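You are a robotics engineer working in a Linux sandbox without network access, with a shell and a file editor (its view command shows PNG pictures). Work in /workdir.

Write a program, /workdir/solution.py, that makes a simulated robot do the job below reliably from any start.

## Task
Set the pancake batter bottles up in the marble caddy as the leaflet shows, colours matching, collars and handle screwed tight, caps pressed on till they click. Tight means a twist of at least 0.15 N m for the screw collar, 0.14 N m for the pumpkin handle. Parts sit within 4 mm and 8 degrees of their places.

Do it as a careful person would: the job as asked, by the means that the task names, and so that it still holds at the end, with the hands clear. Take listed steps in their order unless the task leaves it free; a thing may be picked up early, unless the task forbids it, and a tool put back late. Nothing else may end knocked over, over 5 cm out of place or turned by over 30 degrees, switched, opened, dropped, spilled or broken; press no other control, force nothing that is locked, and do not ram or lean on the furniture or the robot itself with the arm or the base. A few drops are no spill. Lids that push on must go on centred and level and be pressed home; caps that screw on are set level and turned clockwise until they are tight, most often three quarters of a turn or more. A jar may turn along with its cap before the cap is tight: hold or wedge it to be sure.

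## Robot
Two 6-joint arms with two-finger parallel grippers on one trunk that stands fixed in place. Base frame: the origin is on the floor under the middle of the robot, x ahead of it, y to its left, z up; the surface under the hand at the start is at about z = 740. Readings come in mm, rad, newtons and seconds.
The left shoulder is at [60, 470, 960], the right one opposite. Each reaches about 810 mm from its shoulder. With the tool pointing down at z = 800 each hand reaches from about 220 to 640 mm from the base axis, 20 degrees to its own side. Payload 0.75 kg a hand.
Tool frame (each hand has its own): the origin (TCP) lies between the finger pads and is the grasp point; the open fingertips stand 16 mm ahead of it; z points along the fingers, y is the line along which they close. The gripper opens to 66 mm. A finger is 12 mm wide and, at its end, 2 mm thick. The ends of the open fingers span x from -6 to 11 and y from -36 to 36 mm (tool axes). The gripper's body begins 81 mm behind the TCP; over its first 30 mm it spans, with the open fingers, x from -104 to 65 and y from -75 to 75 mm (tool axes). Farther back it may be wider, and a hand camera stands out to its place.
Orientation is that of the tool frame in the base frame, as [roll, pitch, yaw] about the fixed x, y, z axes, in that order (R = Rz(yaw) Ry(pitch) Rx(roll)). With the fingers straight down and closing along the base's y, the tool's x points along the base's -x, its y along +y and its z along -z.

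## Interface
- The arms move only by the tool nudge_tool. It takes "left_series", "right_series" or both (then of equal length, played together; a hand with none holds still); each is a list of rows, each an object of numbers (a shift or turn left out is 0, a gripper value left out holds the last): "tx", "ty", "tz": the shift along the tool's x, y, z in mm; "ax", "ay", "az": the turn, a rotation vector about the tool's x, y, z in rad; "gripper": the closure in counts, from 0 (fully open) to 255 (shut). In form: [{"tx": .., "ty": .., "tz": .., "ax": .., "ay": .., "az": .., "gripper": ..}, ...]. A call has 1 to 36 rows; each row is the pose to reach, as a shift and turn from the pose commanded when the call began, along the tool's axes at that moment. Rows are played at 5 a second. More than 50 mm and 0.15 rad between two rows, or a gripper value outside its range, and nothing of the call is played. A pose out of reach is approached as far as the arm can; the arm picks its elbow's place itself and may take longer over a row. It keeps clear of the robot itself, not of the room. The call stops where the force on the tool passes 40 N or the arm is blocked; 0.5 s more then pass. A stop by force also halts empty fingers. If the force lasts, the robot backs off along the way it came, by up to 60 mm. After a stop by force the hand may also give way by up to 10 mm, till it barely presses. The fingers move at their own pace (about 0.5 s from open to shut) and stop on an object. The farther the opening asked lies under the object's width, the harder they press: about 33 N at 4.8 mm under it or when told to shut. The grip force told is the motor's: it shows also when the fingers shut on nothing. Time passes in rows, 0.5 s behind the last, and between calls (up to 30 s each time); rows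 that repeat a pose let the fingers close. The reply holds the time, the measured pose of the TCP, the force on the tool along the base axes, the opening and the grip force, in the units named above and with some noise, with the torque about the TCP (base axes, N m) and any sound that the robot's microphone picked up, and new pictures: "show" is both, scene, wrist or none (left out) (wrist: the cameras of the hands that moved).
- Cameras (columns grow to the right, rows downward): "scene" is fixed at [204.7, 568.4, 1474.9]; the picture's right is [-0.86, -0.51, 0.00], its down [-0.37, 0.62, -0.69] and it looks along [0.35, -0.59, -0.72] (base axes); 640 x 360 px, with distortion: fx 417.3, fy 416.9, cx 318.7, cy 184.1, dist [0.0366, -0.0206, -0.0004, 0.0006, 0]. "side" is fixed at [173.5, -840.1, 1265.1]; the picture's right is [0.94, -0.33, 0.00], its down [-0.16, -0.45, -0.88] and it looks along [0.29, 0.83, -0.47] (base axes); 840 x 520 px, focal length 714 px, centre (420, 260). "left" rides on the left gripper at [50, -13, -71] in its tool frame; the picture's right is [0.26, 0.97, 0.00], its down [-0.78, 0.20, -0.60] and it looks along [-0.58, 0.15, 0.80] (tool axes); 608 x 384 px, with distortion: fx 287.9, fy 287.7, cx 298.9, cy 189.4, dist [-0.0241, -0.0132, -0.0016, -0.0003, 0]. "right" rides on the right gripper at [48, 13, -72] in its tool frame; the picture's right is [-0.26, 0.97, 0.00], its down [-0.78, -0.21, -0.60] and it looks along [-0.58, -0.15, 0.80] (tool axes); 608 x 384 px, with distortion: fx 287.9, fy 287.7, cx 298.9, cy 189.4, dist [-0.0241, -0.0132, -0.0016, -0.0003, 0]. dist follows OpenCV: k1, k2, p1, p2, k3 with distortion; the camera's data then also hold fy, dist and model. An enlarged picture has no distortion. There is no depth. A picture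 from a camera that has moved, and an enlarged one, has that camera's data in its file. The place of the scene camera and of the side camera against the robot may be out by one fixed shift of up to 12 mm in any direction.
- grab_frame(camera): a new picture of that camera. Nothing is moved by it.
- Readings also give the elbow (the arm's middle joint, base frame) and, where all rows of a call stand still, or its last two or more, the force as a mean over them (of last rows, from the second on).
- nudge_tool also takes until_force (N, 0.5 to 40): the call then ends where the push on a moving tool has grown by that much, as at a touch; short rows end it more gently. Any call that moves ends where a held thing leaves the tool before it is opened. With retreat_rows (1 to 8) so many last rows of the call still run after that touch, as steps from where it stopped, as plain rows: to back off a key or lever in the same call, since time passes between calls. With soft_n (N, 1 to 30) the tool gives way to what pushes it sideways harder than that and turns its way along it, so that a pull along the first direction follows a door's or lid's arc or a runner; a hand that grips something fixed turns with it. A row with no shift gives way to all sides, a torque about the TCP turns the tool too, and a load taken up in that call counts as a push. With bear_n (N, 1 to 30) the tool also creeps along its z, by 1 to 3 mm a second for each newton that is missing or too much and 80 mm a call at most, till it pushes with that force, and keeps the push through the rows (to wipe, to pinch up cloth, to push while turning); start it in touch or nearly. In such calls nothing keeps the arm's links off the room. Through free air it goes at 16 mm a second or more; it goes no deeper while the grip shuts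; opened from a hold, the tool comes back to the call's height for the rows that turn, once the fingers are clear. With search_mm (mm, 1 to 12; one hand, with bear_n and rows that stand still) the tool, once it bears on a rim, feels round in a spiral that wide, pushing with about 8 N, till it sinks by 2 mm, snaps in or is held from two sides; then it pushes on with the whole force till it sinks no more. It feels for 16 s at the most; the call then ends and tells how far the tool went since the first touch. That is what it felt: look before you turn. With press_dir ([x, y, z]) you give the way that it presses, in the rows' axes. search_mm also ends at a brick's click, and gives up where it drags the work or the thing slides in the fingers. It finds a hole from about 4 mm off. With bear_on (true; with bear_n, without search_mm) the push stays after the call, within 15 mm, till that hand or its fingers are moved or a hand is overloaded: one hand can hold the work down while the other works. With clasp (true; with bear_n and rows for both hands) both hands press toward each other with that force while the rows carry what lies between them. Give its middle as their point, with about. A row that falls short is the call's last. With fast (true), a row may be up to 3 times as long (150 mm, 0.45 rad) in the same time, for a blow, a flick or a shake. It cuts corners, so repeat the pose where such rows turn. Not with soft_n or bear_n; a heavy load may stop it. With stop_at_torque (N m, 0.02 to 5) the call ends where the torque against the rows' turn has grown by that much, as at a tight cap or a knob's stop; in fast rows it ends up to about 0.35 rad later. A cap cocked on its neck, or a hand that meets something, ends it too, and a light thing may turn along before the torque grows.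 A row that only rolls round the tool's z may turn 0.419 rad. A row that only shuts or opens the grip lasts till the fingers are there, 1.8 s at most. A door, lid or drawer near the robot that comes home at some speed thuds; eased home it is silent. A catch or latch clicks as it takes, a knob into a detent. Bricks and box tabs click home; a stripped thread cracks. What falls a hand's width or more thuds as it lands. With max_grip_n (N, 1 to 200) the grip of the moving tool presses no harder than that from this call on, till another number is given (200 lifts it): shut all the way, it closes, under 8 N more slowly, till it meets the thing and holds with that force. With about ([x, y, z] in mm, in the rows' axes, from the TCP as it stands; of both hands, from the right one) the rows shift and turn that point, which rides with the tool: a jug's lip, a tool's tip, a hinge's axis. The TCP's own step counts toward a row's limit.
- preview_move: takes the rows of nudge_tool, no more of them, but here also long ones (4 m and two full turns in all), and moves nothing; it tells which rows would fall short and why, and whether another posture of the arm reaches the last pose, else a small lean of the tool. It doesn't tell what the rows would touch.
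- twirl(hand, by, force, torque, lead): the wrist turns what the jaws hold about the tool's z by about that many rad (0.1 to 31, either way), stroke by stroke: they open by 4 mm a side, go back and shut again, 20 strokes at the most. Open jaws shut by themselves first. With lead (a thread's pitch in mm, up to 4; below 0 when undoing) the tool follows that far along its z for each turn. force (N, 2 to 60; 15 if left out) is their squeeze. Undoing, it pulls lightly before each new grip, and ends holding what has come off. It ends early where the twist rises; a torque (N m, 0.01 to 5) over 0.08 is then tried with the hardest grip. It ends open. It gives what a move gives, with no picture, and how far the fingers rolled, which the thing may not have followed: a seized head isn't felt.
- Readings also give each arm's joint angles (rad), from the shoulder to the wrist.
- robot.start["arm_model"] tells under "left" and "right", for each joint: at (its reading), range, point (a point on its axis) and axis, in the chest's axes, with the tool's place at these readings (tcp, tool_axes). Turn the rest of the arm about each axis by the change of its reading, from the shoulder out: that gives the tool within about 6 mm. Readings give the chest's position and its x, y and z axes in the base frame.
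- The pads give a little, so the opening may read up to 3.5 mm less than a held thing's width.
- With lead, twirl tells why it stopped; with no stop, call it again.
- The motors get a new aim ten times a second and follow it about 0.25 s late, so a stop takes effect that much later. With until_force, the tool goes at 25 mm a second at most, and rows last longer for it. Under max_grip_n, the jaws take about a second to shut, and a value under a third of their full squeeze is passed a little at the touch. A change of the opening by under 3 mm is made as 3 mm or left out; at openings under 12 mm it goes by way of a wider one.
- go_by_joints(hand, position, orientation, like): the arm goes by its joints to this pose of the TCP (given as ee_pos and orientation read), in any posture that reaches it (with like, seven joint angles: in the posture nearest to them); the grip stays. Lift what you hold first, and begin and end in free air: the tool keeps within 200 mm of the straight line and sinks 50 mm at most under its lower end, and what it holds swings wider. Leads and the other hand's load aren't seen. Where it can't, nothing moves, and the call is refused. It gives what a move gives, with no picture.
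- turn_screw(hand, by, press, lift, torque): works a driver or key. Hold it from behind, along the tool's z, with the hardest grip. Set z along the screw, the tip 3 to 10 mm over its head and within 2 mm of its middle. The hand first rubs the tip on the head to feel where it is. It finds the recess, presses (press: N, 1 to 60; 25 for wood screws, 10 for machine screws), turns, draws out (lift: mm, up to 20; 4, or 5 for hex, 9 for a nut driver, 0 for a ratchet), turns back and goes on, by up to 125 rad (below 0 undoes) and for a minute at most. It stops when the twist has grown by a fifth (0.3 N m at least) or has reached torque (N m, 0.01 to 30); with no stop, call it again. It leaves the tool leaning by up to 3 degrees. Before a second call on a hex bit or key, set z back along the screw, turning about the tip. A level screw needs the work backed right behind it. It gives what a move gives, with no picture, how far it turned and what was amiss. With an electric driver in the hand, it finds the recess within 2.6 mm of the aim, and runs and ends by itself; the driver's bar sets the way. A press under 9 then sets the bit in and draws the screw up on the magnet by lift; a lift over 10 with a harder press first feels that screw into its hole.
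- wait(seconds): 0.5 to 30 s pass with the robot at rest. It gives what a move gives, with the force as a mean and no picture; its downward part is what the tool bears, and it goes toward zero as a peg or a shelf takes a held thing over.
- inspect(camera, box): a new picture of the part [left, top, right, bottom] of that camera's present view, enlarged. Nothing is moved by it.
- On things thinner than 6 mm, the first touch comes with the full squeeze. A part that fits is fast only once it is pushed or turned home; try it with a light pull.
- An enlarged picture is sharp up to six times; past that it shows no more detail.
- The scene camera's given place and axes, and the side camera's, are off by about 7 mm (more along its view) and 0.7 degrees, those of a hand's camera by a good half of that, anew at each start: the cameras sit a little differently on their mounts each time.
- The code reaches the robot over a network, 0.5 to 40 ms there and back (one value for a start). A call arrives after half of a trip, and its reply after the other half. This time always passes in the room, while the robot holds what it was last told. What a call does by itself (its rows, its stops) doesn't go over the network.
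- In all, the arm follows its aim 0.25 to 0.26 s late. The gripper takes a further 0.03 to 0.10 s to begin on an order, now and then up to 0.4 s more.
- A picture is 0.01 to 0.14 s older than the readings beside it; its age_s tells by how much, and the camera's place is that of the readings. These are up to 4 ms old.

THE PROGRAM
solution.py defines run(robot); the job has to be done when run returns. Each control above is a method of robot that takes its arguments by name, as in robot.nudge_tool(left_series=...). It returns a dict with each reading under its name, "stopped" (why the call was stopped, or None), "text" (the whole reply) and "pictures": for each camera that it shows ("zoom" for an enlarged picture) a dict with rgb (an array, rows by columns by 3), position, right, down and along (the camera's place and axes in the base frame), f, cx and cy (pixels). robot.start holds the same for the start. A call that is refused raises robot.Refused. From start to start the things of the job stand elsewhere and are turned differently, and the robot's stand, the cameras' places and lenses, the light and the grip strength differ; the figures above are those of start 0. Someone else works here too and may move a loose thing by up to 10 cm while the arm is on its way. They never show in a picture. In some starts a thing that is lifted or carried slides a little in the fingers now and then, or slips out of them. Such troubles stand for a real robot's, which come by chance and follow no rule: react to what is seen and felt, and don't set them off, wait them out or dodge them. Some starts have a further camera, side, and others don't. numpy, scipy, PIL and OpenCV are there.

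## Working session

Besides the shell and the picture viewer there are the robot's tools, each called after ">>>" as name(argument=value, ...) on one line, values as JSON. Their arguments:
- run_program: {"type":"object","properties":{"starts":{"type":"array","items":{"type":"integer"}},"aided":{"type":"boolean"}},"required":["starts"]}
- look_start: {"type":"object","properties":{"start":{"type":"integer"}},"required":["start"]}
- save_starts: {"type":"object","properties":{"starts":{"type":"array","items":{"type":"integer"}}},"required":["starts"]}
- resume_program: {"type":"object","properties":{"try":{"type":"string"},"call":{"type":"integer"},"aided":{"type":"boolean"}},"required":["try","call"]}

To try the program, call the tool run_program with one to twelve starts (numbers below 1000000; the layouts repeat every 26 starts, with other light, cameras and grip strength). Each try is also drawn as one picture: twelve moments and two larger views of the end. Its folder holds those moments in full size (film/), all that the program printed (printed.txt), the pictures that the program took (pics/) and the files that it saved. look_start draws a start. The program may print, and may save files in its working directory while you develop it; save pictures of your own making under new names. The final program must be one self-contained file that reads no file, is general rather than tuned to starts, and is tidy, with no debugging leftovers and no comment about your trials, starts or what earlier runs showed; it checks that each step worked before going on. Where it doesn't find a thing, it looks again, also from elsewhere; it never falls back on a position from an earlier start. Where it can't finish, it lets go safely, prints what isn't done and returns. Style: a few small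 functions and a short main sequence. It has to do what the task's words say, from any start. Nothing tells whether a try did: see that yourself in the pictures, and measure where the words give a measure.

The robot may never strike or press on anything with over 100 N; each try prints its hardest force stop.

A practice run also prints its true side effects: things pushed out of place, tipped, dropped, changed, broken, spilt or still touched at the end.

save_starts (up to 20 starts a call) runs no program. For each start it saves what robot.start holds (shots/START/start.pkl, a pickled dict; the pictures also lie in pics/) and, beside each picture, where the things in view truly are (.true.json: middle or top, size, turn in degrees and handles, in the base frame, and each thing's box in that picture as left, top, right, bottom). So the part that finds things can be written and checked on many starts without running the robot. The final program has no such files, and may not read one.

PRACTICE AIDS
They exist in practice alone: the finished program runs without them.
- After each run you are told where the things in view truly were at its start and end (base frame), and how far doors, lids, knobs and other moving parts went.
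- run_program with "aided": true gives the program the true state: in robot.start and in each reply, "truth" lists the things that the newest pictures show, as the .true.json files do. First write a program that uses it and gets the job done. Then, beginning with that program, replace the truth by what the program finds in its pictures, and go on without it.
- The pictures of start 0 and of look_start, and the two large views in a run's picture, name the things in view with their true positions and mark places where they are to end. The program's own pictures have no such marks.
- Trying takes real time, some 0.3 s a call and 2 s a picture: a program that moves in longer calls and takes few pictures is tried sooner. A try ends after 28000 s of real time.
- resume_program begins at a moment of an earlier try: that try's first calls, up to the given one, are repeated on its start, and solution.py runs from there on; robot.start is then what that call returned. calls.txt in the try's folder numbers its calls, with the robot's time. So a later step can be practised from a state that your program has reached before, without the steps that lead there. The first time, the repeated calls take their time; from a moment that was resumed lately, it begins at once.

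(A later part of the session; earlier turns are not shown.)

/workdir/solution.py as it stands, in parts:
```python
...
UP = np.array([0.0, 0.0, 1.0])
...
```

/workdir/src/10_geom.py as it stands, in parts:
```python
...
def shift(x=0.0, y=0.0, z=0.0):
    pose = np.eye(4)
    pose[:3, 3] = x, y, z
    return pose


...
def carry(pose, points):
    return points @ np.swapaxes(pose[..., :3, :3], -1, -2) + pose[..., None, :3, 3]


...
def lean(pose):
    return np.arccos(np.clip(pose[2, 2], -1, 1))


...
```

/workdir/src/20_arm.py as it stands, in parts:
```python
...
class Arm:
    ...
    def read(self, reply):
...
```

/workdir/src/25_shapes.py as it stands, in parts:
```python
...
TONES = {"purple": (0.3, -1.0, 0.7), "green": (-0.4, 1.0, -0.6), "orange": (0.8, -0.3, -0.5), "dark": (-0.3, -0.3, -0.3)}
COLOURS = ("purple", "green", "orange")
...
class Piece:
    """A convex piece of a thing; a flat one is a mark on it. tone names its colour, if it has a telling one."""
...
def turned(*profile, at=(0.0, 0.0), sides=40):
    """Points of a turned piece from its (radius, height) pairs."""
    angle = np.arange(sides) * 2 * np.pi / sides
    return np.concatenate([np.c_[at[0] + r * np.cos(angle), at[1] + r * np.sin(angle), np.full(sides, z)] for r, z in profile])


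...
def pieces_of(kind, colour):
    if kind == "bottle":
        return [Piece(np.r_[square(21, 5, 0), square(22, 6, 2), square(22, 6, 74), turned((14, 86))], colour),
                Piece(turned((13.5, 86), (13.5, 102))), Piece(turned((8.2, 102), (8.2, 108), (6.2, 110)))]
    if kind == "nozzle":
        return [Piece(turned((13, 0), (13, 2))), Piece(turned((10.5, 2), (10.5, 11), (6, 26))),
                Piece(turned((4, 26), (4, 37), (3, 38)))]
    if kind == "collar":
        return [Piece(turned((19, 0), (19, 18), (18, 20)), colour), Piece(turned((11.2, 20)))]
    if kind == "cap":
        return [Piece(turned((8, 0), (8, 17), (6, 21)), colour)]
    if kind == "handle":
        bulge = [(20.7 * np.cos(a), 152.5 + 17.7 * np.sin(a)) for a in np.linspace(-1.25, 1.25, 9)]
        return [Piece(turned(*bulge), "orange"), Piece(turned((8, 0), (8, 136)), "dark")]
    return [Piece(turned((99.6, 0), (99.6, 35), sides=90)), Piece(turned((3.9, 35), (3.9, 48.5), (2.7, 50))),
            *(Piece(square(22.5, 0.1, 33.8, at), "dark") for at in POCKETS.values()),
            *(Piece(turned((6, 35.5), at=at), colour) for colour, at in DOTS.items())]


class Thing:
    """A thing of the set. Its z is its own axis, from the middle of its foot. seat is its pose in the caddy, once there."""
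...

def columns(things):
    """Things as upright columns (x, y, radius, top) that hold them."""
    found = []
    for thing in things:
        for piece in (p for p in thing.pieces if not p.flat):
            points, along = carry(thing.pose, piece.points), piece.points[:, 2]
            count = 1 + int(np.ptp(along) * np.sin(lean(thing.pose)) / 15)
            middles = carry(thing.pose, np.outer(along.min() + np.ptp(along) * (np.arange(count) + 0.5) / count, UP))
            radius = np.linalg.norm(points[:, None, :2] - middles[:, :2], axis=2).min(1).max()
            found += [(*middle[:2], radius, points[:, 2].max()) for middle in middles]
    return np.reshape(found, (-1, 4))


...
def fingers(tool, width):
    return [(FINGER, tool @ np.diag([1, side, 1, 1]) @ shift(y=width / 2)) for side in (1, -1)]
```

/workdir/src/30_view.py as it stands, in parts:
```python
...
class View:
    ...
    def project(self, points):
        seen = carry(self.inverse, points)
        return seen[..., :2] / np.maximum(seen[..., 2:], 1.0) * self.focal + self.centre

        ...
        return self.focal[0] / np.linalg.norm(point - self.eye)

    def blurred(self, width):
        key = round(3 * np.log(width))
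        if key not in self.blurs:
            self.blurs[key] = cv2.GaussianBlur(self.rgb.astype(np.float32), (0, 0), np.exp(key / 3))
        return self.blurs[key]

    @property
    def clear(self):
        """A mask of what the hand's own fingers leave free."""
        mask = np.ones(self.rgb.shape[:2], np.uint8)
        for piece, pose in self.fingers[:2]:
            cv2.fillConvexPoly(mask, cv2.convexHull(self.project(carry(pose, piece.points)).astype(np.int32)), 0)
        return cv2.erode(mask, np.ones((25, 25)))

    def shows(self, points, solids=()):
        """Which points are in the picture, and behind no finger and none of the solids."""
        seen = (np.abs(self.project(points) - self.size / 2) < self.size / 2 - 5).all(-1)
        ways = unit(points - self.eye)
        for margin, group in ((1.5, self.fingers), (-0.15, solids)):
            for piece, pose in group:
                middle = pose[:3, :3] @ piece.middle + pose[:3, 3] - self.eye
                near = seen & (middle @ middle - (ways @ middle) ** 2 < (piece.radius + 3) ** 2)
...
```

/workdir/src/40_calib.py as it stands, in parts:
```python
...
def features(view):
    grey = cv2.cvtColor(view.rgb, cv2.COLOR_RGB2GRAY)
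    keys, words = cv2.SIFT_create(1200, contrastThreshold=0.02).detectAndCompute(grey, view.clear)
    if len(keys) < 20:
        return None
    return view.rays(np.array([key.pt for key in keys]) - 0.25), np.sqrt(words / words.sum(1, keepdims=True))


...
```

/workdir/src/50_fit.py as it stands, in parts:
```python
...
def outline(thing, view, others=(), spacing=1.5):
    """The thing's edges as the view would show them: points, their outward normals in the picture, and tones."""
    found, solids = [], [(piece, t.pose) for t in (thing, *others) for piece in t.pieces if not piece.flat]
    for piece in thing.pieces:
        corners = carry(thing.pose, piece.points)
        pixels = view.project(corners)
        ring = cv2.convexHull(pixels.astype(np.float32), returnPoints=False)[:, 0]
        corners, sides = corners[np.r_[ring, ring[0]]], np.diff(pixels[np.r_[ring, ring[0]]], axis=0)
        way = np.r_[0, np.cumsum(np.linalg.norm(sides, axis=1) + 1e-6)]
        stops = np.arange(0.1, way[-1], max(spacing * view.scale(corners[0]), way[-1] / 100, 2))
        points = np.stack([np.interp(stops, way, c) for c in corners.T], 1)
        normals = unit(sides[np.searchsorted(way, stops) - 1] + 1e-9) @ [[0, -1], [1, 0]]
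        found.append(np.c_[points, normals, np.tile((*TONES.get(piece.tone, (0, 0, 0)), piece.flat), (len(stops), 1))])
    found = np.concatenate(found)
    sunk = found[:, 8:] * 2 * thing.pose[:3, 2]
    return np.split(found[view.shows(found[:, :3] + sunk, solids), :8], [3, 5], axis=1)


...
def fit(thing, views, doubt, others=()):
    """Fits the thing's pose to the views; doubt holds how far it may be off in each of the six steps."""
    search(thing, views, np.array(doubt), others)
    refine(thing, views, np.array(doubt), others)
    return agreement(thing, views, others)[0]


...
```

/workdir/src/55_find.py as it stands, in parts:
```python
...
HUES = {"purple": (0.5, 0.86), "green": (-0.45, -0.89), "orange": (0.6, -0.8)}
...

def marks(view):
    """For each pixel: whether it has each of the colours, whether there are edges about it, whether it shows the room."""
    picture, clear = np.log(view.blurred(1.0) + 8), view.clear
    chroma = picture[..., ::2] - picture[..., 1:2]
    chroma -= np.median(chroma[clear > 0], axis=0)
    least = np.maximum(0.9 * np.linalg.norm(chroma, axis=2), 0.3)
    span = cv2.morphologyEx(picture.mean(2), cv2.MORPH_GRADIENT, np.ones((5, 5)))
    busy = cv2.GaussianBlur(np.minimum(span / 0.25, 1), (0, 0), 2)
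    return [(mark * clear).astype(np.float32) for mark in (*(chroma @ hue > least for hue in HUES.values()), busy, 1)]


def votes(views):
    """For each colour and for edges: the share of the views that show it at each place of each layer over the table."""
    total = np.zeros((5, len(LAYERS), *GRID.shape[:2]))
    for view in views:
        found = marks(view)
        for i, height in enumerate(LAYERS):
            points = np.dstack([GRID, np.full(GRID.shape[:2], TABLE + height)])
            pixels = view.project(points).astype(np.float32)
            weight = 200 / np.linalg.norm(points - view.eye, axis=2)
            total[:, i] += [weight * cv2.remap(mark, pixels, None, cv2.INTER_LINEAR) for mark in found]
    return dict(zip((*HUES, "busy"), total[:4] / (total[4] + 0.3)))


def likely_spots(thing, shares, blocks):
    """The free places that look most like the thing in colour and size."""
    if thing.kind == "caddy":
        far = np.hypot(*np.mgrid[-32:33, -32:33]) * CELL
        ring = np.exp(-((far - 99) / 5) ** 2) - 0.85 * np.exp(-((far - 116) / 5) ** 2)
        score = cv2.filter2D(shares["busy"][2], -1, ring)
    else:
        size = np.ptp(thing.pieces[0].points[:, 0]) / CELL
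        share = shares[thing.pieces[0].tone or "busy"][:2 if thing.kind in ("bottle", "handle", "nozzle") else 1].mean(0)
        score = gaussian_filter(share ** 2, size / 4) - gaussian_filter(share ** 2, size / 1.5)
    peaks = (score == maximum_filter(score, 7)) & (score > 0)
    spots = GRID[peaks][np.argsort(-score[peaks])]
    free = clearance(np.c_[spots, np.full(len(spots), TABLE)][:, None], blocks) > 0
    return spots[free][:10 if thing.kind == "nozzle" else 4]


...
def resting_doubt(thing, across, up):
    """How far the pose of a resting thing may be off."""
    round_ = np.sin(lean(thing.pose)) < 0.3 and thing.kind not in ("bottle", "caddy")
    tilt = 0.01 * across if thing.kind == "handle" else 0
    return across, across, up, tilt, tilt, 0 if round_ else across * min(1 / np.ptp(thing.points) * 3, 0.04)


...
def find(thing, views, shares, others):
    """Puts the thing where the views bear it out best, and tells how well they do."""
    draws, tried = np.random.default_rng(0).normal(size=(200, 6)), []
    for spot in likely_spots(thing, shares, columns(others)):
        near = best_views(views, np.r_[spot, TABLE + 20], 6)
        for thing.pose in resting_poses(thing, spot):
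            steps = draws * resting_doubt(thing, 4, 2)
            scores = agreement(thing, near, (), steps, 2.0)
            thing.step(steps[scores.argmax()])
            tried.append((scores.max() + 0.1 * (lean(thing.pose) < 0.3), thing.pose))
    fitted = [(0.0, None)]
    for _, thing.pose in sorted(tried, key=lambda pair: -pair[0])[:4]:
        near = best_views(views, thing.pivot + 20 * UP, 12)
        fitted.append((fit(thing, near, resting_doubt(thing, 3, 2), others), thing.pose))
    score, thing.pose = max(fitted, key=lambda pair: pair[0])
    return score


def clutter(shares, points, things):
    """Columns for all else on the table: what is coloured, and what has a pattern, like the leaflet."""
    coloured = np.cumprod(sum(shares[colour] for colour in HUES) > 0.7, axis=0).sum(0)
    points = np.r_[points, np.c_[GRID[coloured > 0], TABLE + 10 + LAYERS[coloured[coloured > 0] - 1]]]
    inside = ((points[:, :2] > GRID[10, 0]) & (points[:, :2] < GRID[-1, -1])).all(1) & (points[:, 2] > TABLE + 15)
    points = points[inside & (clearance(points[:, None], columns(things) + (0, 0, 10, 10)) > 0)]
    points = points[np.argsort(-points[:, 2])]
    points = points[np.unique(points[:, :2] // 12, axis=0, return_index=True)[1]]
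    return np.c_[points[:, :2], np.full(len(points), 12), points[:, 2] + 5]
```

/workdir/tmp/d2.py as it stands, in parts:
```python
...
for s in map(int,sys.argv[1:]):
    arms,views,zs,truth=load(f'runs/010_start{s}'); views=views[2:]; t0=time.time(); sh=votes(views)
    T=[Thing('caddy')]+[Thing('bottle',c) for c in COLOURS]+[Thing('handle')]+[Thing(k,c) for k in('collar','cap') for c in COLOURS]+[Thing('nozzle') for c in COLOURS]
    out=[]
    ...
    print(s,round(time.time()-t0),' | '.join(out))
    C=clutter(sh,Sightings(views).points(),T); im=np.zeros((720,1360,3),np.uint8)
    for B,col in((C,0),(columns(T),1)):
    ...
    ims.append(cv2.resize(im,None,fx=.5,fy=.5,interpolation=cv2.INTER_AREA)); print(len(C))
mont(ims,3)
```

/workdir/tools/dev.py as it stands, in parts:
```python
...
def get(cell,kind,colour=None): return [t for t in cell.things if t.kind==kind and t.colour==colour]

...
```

View /workdir/tmp/m.png

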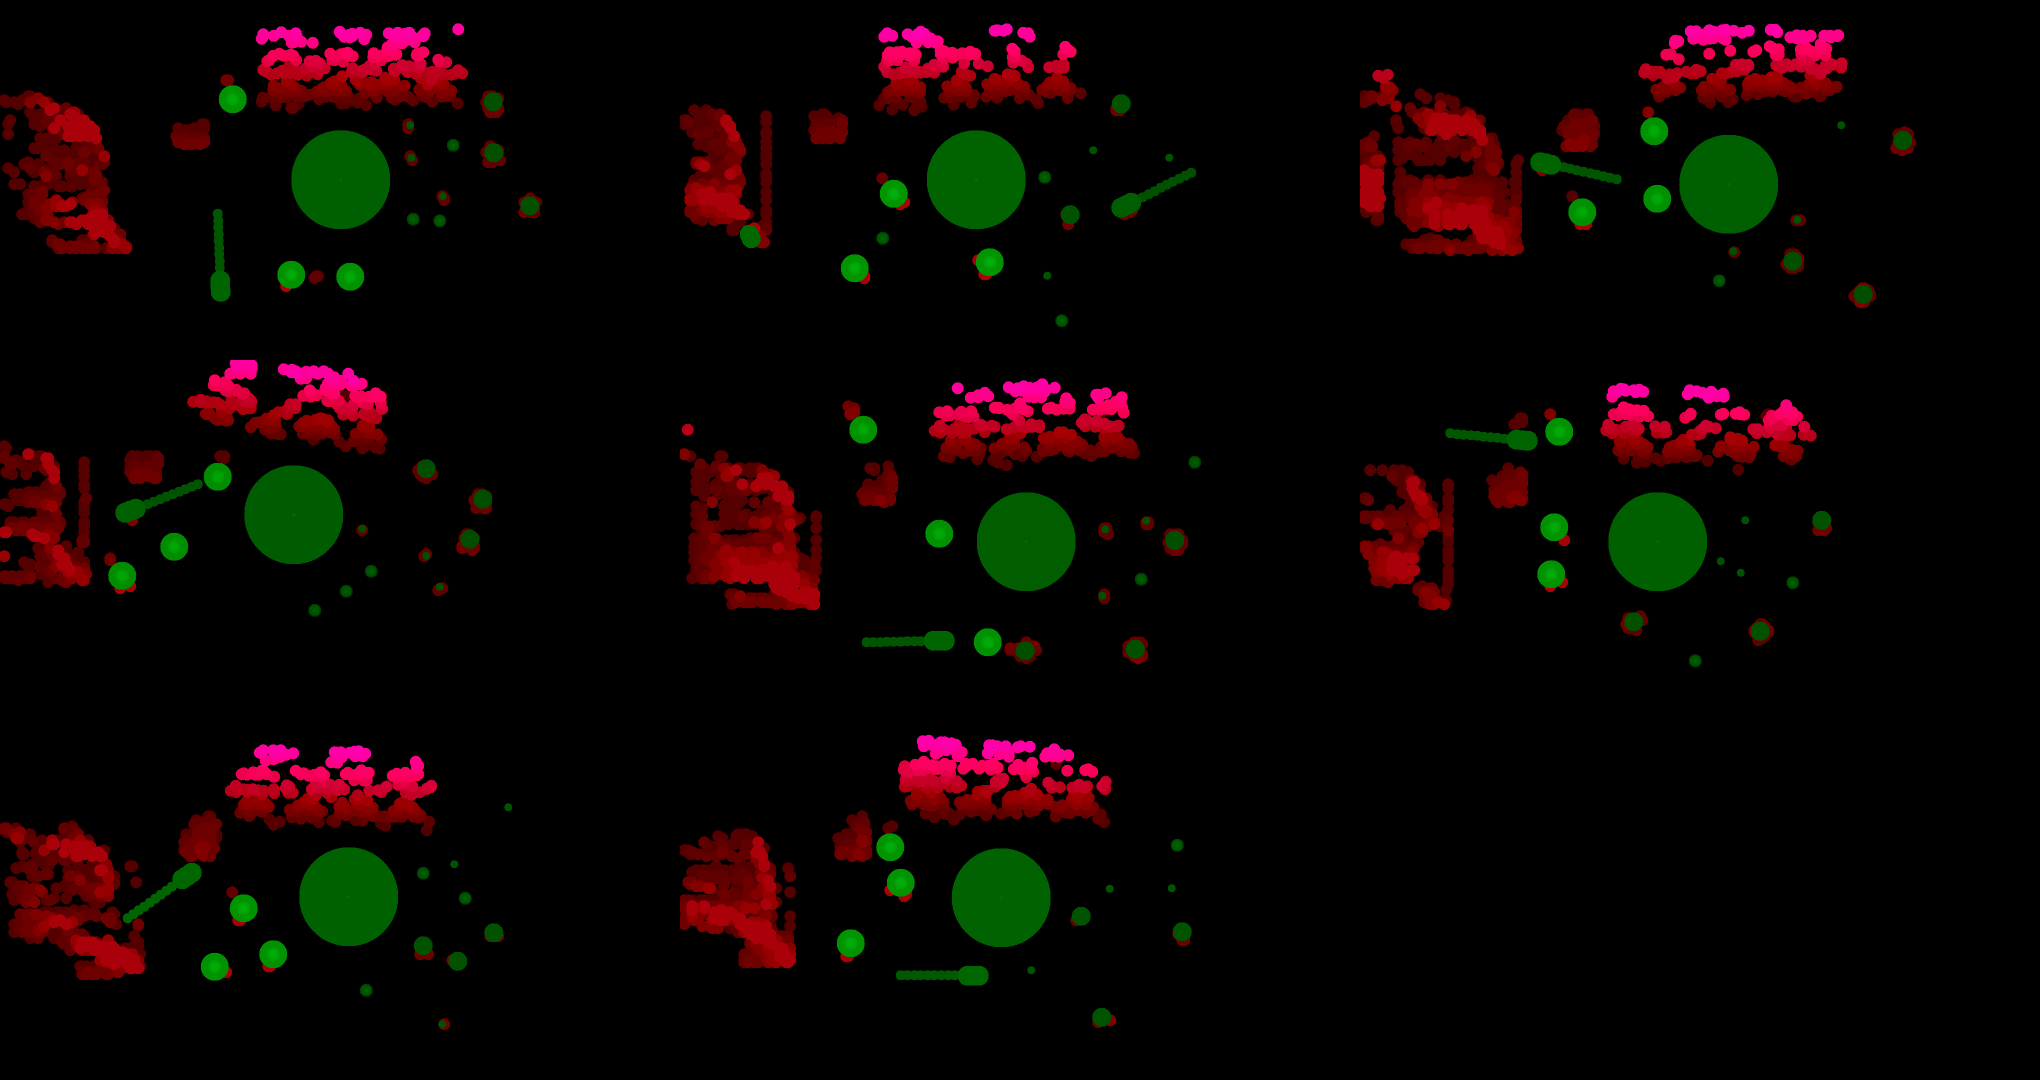

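```bash
cd /workdir && python - <<'E'
def sub(f,*pairs):
    s=open(f).read()
    for a,b in pairs:
        assert a in s,(f,a); s=s.replace(a,b)
    open(f,'w').write(s)
open('tools/ed.py','w').write('''def sub(f,*pairs):
    f='/workdir/'+f; s=open(f).read()
    for a,b in pairs:
        assert s.count(a)==1,(f,s.count(a),a); s=s.replace(a,b)
    open(f,'w').write(s)
''')
sub('src/30_view.py',('''    @property
    def clear(self):
        """A mask of what the hand's own fingers leave free."""
        mask = np.ones(self.rgb.shape[:2], np.uint8)
        for piece, pose in self.fingers[:2]:
            cv2.fillConvexPoly(mask, cv2.convexHull(self.project(carry(pose, piece.points)).astype(np.int32)), 0)
        return cv2.erode(mask, np.ones((25, 25)))
''','''    def clear(self, things=()):
        """A mask of what the hand's own fingers and these things leave free."""
        mask = np.ones(self.rgb.shape[:2], np.uint8)
        for margin, solids in ((9, self.fingers[:2]), (3, solids_of(things))):
            for piece, pose in solids:
                cv2.fillConvexPoly(mask, cv2.convexHull(self.project(carry(pose, piece.points)).astype(np.int32)), 0)
            mask = cv2.erode(mask, np.ones((2 * margin + 1,) * 2))
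        return mask
'''))
sub('src/40_calib.py',('view.clear)','view.clear())'))
sub('src/50_fit.py',('[(piece, t.pose) for t in (thing, *others) for piece in t.pieces if not piece.flat]','solids_of([thing, *others])'))
sub('src/25_shapes.py',('def columns(things):','''def solids_of(things):
    return [(piece, thing.pose) for thing in things for piece in thing.pieces if not piece.flat]


def columns(things):'''),('''    for thing in things:
        for piece in (p for p in thing.pieces if not p.flat):
            points, along = carry(thing.pose, piece.points), piece.points[:, 2]
            count = 1 + int(np.ptp(along) * np.sin(lean(thing.pose)) / 15)
            middles = carry(thing.pose, np.outer(along.min() + np.ptp(along) * (np.arange(count) + 0.5) / count, UP))
            radius = np.linalg.norm(points[:, None, :2] - middles[:, :2], axis=2).min(1).max()
            found += [(*middle[:2], radius, points[:, 2].max()) for middle in middles]
''','''    for piece, pose in solids_of(things):
        points, along = carry(pose, piece.points), piece.points[:, 2]
        count = 1 + int(np.ptp(along) * np.sin(lean(pose)) / 15)
        middles = carry(pose, np.outer(along.min() + np.ptp(along) * (np.arange(count) + 0.5) / count, UP))
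        radius = np.linalg.norm(points[:, None, :2] - middles[:, :2], axis=2).min(1).max()
        found += [(*middle[:2], radius, points[:, 2].max()) for middle in middles]
'''),('Piece(turned((11.2, 20)))]','Piece(turned((11.2, 20))), Piece(turned((14.5, 0)))]'))
sub('src/50_fit.py',('''        found.append(np.c_[points, normals, np.tile((*TONES.get(piece.tone, (0, 0, 0)), piece.flat), (len(stops), 1))])
    found = np.concatenate(found)
    sunk = found[:, 8:] * 2 * thing.pose[:3, 2]
    return np.split(found[view.shows(found[:, :3] + sunk, solids), :8], [3, 5], axis=1)''','''        outward = piece.flat * (1 if piece.middle[2] > 1 else -1)
        found.append(np.c_[points, normals, np.tile((*TONES.get(piece.tone, (0, 0, 0)), outward), (len(stops), 1))])
    found = np.concatenate(found)
    lifted = found[:, :3] + 2 * found[:, 8:] * thing.pose[:3, 2]
    return np.split(found[view.shows(lifted, solids), :8], [3, 5], axis=1)'''))
sub('src/55_find.py',('def marks(view):','def marks(view, known):'),('view.clear\n','view.clear(known)\n'),('def votes(views):','def votes(views, known):'),('marks(view)\n','marks(view, known)\n'),
('[:10 if thing.kind == "nozzle" else 4]','[:10 if thing.kind in ("nozzle", "handle") else 3]'),
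('''        fitted.append((fit(thing, near, resting_doubt(thing, 3, 2), others), thing.pose))
    score, thing.pose = max(fitted, key=lambda pair: pair[0])''','''        fitted.append((fit(thing, near, resting_doubt(thing, 3, 2), others), thing.pose))
    score, thing.pose = max(fitted, key=lambda pair: pair[0] + 0.04 * pair[1][2, 2])'''),('fitted = [(0.0, None)]','fitted = [(0.0, shift())]'),
('''    coloured = np.cumprod(sum(shares[colour] for colour in HUES) > 0.7, axis=0).sum(0)''','''    coloured = np.cumprod(sum(shares[colour] for colour in HUES) > 0.6, axis=0).sum(0)'''))
sub('tmp/d2.py',("[Thing('handle')]+[Thing(k,c) for k in('collar','cap') for c in COLOURS]","[Thing(k,c) for k in('collar','cap') for c in COLOURS]+[Thing('handle')]"),('; sh=votes(views)',''),('        sc=find','        if i==0 or t.kind!=T[i-1].kind: sh=votes(views,T[:i])\n        sc=find'),('clutter(sh,','clutter(votes(views,T),'))
E
python tmp/d2.py 1 2 5 > tmp/o1.txt & sleep 1; sed 's/mont(ims,3)/mont(ims,3,"tmp\/m1.png")/' tmp/d2.py > tmp/d3.py; python tmp/d3.py 3 6 7; wait; cat tmp/o1.txt; python tools/mont.py tmp/m2.png 1 0.8 tmp/m.png tmp/m1.png
```

```text
3 90 cad 0.90 0 | bot 0.84 0 | bot 0.83 1 | bot 0.83 1 | col 0.92 1 | col 0.93 1 | col 0.97 1 | cap 0.88 1 | cap 0.90 1 | cap 0.95 0 | han 0.71 3 L85 | noz 0.52 1 | noz 0.49 0 | noz 0.49 1
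499
6 82 cad 0.90 0 | bot 0.84 4 | bot 0.87 3 | bot 0.89 3 | col 0.93 5 | col 0.94 3 | col 0.96 5 | cap 0.83 5 | cap 0.86 3 | cap 0.92 5 | han 0.84 6 L94 | noz 0.61 4 | noz 0.56 4 | noz 0.53 2
655
7 84 cad 0.91 0 | bot 0.67 2 | bot 0.86 2 | bot 0.84 4 | col 0.95 1 | col 0.92 0 | col 0.95 2 | cap 0.87 2 | cap 0.87 1 | cap 0.94 2 | han 0.95 1 L86 | noz 0.59 1 | noz 0.59 2 | noz 0.59 2
628
1 80 cad 0.91 0 | bot 0.86 1 | bot 0.80 1 | bot 0.86 2 | col 0.94 2 | col 0.95 0 | col 0.96 1 | cap 0.80 2 | cap 0.91 2 | cap 0.93 3 | han 0.46 6 L87 | noz 0.66 2 | noz 0.51 1 | noz 0.44 2
473
2 84 cad 0.87 0 | bot 0.81 2 | bot 0.78 2 | bot 0.87 3 | col 0.94 2 | col 0.92 3 | col 0.94 2 | cap 0.87 2 | cap 0.89 1 | cap 0.94 1 | han 0.78 2 L85 | noz 0.56 2 | noz 0.58 1 | noz 0.58 1
794
5 81 cad 0.92 0 | bot 0.82 3 | bot 0.82 3 | bot 0.87 4 | col 0.95 2 | col 0.95 2 | col 0.97 3 | cap 0.89 2 | cap 0.93 3 | cap 0.93 1 | han 0.80 5 L84 | noz 0.57 2 | noz 0.55 2 | noz 0.55 3
478
```

View /workdir/tmp/m2.png

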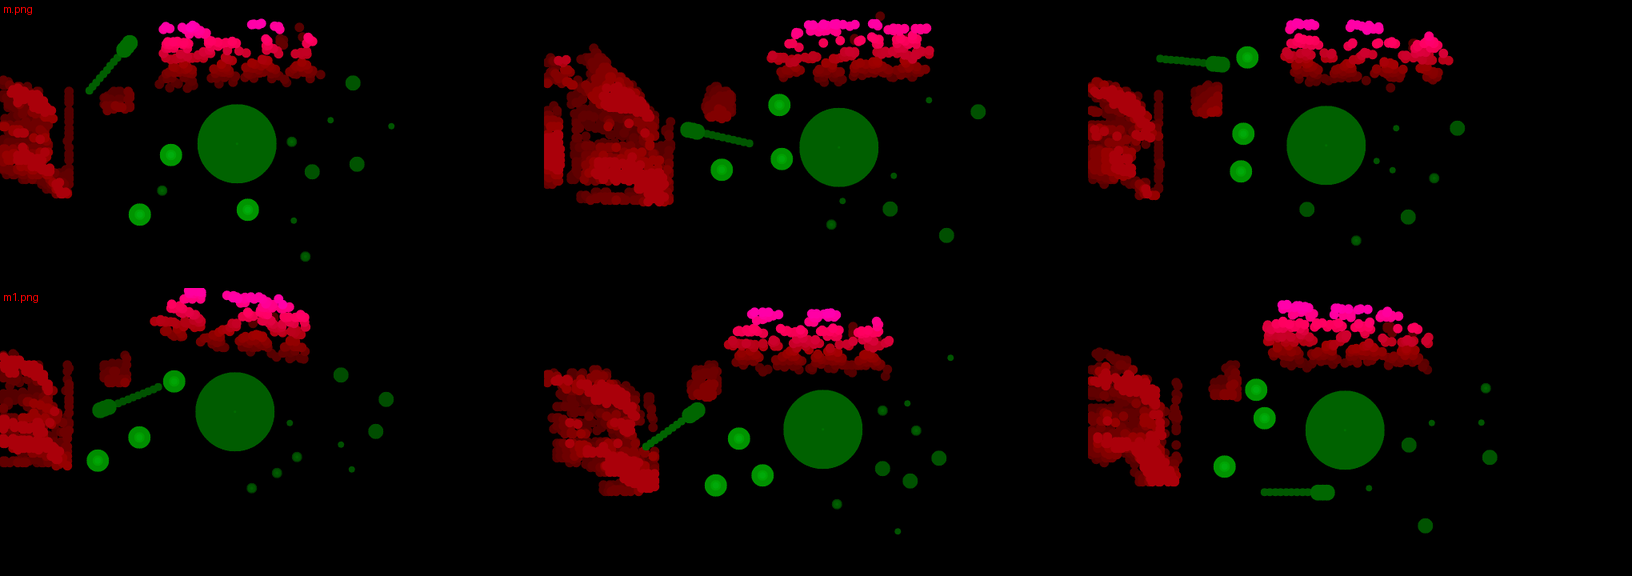

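```bash
cd /workdir && wc -l src/*.py tools/*.py old/*.py && cat src/10_geom.py src/20_arm.py
```

```text
   80 src/10_geom.py
  164 src/20_arm.py
  134 src/25_shapes.py
   72 src/30_view.py
   70 src/40_calib.py
  108 src/50_fit.py
   98 src/55_find.py
   79 src/60_plan.py
   82 src/70_cell.py
   28 src/dev_survey.py
   68 tools/ba.py
   28 tools/camerr.py
   88 tools/dev.py
    5 tools/ed.py
   41 tools/fake.py
    5 tools/fr.py
   18 tools/grip.py
   48 tools/kfit.py
   12 tools/layouts.py
   52 tools/lib.py
   12 tools/mont.py
   11 tools/off.py
   17 tools/prof.py
   47 old/dev_a.py
   14 old/dev_b.py
   16 old/dev_c.py
    9 old/dev_d.py
   24 old/e1.py
   21 old/e2.py
   17 old/e3.py
   27 old/e4.py
   16 old/e5.py
   35 old/x_base.py
   23 old/x_kin.py
 1569 total
"""Sets up the pancake batter set: bottles, nozzles, collars, caps, then the handle.

Lengths are in mm and angles in rad, in the base frame. Poses are 4 x 4 matrices.
"""
import itertools
from collections import namedtuple

import cv2
import numpy as np
from scipy.ndimage import gaussian_filter, maximum_filter
from scipy.spatial import ConvexHull, cKDTree
from scipy.spatial.transform import Rotation

TABLE = 740.0
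UP = np.array([0.0, 0.0, 1.0])
DEG = np.pi / 180


class Failed(Exception):
    """A step did not work."""


# ---------------------------------------------------------------- poses

def unit(v):
    return v / np.linalg.norm(v, axis=-1, keepdims=True)


def shift(x=0.0, y=0.0, z=0.0):
    pose = np.eye(4)
    pose[:3, 3] = x, y, z
    return pose


def turn(axis, angle):
    """Turn about the x, y or z axis (0, 1, 2); an array of angles gives an array of poses."""
    pose = np.tile(np.eye(4), np.shape(angle) + (1, 1))
    i, j = (axis + 1) % 3, (axis + 2) % 3
    pose[..., i, i] = pose[..., j, j] = np.cos(angle)
    pose[..., j, i], pose[..., i, j] = np.sin(angle), -np.sin(angle)
    return pose


def as_pose(step):
    """The pose made of a shift and a rotation vector."""
    pose = shift(*step[:3])
    pose[:3, :3] = Rotation.from_rotvec(step[3:]).as_matrix()
    return pose


def as_step(pose):
    return np.r_[pose[:3, 3], Rotation.from_matrix(pose[:3, :3]).as_rotvec()]


def carry(pose, points):
    return points @ np.swapaxes(pose[..., :3, :3], -1, -2) + pose[..., None, :3, 3]


def between(a, b, share):
    return a @ as_pose(as_step(np.linalg.inv(a) @ b) * share)


def pointing(heading, tilt):
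    """Fingers down, leaning by tilt toward heading, closing level, the camera underneath."""
    return turn(2, heading) @ turn(1, np.pi - tilt)


def about(point, pose):
    """The motion of a pose, taken about this point."""
    return shift(*point) @ pose @ shift(*-point)


def lean(pose):
    return np.arccos(np.clip(pose[2, 2], -1, 1))


def spin(pose):
    return np.arctan2(pose[1, 0] - pose[0, 1], pose[0, 0] + pose[1, 1])


# ---------------------------------------------------------------- arms

UPPER_ARM, FOREARM, HAND_LENGTH = np.array([60.0, 0.0, 300.0]), 300.0, 199.7
JOINT_LOW = np.array([-2.9, -1.6, 0.42, -2.8, 0.2, -2.8])
JOINT_HIGH = np.array([2.9, 1.19, 2.85, 2.8, 2.05, 2.8])
STIFFNESS = np.array([43.0, 265.0, 227.0, 10.4, 37.0, 10.4])
ROW_KEYS = ("tx", "ty", "tz", "ax", "ay", "az")
OPEN = 66.0


def links(shoulder, q):
    """Poses of the elbow, the wrist and the tool at the joint angles q."""
    q = np.moveaxis(q, -1, 0)
    elbow = shift(*shoulder) @ turn(2, q[0]) @ turn(1, q[1]) @ shift(*UPPER_ARM)
    wrist = elbow @ turn(1, q[2]) @ shift(z=FOREARM)
    return elbow, wrist, wrist @ turn(2, q[3]) @ turn(1, q[4]) @ turn(2, q[5]) @ shift(z=HAND_LENGTH)


def joints_for(shoulder, tool):
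    """Joint angles (elbow up, wrist bent down) of tool poses; NaN where out of reach."""
    reach = tool[..., :3, 3] - HAND_LENGTH * tool[..., :3, 2] - shoulder
    span, upper = np.linalg.norm(reach, axis=-1), np.linalg.norm(UPPER_ARM)
    waist, slope = np.arctan2(reach[..., 1], reach[..., 0]), np.arccos(reach[..., 2] / span)
    with np.errstate(invalid="ignore"):
        lift = slope - np.arccos((upper ** 2 + span ** 2 - FOREARM ** 2) / (2 * upper * span))
        fore = slope + np.arccos((FOREARM ** 2 + span ** 2 - upper ** 2) / (2 * FOREARM * span))
    lift = lift - np.arctan2(UPPER_ARM[0], UPPER_ARM[2])
    m = turn(1, -fore) @ turn(2, -waist) @ tool
    return np.stack([waist, lift, fore - lift, np.arctan2(m[..., 1, 2], m[..., 0, 2]),
                     np.arccos(np.clip(m[..., 2, 2], -1, 1)), np.arctan2(m[..., 2, 1], -m[..., 2, 0])], -1)


class Arm:
    """One arm. q holds the joint angles as read, aim the commanded ones, zero the encoders' errors."""

    def __init__(self, robot, name):
        self.robot, self.name, self.side = robot, name, 1 if name == "left" else -1
        self.shoulder = np.add(robot.start["chest position"], robot.start["arm_model"][name]["point"][1])
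        self.zero, self.mount, self.stand = np.zeros(6), np.eye(4), np.eye(4)
        self.held, self.grasp = None, None
        self.read(robot.start)
        self.aim = self.q - self.sag(self.q)
        self.eye = np.linalg.inv(self.forward(self.q)) @ camera_pose(robot.start["pictures"][name])

    def forward(self, q):
        return self.stand @ links(self.shoulder, q)[2]

    def solve(self, tool):
        """The readings at which the tool truly has this pose."""
        return joints_for(self.shoulder, np.linalg.inv(self.stand) @ tool) - self.zero

    @property
    def tool(self):
        return self.forward(self.q + self.zero)

    def read(self, reply):
        get = lambda key: np.array(reply[f"{self.name}_{key}"], float)
        told = shift(*get("ee_pos"))
        told[:3, :3] = Rotation.from_euler("xyz", get("orientation")).as_matrix()
        coarse = np.delete(get("joint angles"), 2) * [-self.side, 1, 1, -self.side, 1, -self.side]
        step = np.r_[as_step(np.linalg.inv(self.forward(coarse)) @ self.stand @ told), np.zeros(6)]
        weight = 1 / np.repeat([0.1, 0.001, 0.003], [3, 3, 6])
        self.q = coarse + np.linalg.lstsq(np.r_[self.jacobian(coarse), np.eye(6)] * weight[:, None], step * weight)[0]
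        self.force, self.torque = get("force"), get("ft_torque")
        self.width, self.squeeze = float(get("grip_width")), float(get("finger_force"))

    def jacobian(self, q):
        """The tool's motion, in its own axes, for a turn of each joint."""
        moved = np.linalg.inv(self.forward(q)) @ self.forward(q + 1e-5 * np.eye(6))
        return np.array([as_step(m) for m in moved]).T / 1e-5

    def sag(self, q):
        """How far the joints hang off their aim under the arm's weight."""
        elbow, wrist, tool = (np.hypot(*(link[:2, 3] - self.shoulder[:2])) for link in links(self.shoulder, q))
        return np.array([0, 2.6e-5 * (elbow + wrist) + 1.0e-5 * tool, 0.007, 0, 0.004, 0])

    def slack(self, q):
        """How far the joints trail their aim by friction."""
        return np.array([0.004, 0.55 * self.sag(q)[1], 0.008, 0.003, 0.003, 0.005])

    def aims(self, path):
        """The aims that lead the joints along the path in spite of sag and friction."""
        at, lead, aims = self.q, np.zeros(6), []
        for q in path:
            moves = np.abs(q - at) > 0.001
            at, lead = np.where(moves, q, at), np.where(moves, np.sign(q - at), lead)
            aims.append(q - self.sag(q) + 0.9 * lead * self.slack(q))
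        return aims

    def rows(self, aims, widths=None):
        back = np.linalg.inv(self.forward(self.aim))
        rows = [dict(zip(ROW_KEYS, as_step(back @ self.forward(aim)).tolist())) for aim in aims]
        for row, width in zip(rows, widths or ()):
            if width is not None:
                row["gripper"] = round(255 * (1 - np.clip(width / OPEN, 0, 1)))
        return rows

    def rest_aim(self, travel):
        """After a free move, the readings tell where the aim must lie."""
        centre, slack = self.q - self.sag(self.q), self.slack(self.q)
        lead = np.clip(self.aim - centre, -1.3 * slack, 1.3 * slack)
        self.aim = centre + np.where(np.abs(travel) > 0.01, (lead + np.sign(travel) * slack) / 2, lead)

    def play(self, aims, widths=None, **options):
        """Plays the aims as rows; tells whether they ran to their end."""
        for i in range(0, len(aims), 36):
            rows = self.rows(aims[i:i + 36], widths and widths[i:i + 36])
            self.reply = self.robot.nudge_tool(**{self.name + "_series": rows}, **options)
            self.read(self.reply)
            self.aim = self.q - self.sag(self.q) if self.reply["stopped"] else aims[i:i + 36][-1]
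            if self.reply["stopped"]:
                return False
        return True

    def sweep(self, start, goal, mm=40, rad=0.12):
        """Joint angles on the straight way from start to goal, a row apart."""
        fine = self.forward(np.linspace(start, goal, 9))
        steps = np.array([as_step(s) for s in np.linalg.inv(fine[:-1]) @ fine[1:]])
        count = 8 * max(np.linalg.norm(steps[:, :3], axis=1).max() / mm, np.linalg.norm(steps[:, 3:], axis=1).max() / rad,
                        np.abs(goal - start).max() / 1.6)
        return list(np.linspace(start, goal, int(count) + 2)[1:])

    def line(self, start, goal, mm=20):
        """Joint angles that take the tool along a straight line, a row apart."""
        step = as_step(np.linalg.inv(start) @ goal)
        count = int(max(np.linalg.norm(step[:3]) / mm, np.linalg.norm(step[3:]) / 0.1)) + 1
        path = [self.solve(between(start, goal, (i + 1) / count)) for i in range(count)]
        if np.isnan(path).any():
            raise Failed(f"out of the {self.name} arm's reach")
        return path

    def follow(self, path, width=None, **options):
        """Moves through free air."""
        before = path[-2] if len(path) > 1 else self.q
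        path = list(path) + [path[-1]]
        done = self.play(self.aims(path), [width] * len(path), **options)
        if done:
            self.rest_aim(path[-1] - before)
        return done

    def settle(self, goal, across=0.5, height=2.0):
        """Brings the TCP to the goal; the wrist, which sticks least, does the last millimetres."""
        for _ in range(8):
            tool = self.tool
            miss = goal[:3, 3] - tool[:3, 3]
            twist = np.linalg.norm(as_step(np.linalg.inv(tool) @ goal)[3:])
            if np.hypot(*miss[:2]) > 2.5 or abs(miss[2]) > height or twist > 1.2 * DEG:
                step = self.solve(goal) - self.q
            elif np.hypot(*miss[:2]) > across:
                step, jacobian = np.zeros(6), self.jacobian(self.q + self.zero)[:, 3:]
                step[3:] = np.linalg.solve(np.r_[(tool[:3, :3] @ jacobian[:3])[:2], jacobian[5:]], [*miss[:2], 0])
            else:
                return
            self.follow([self.q + step])

    def strain(self, q, force):
        """How far the aim has to lie beyond q for the tool to push down with this force."""
        torque = -force * (self.forward(q)[:3, :3] @ self.jacobian(q)[:3])[2] / 1000
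        return torque / STIFFNESS

    def grip(self, width, force=200):
        self.play([self.aim], [width], max_grip_n=force)
```

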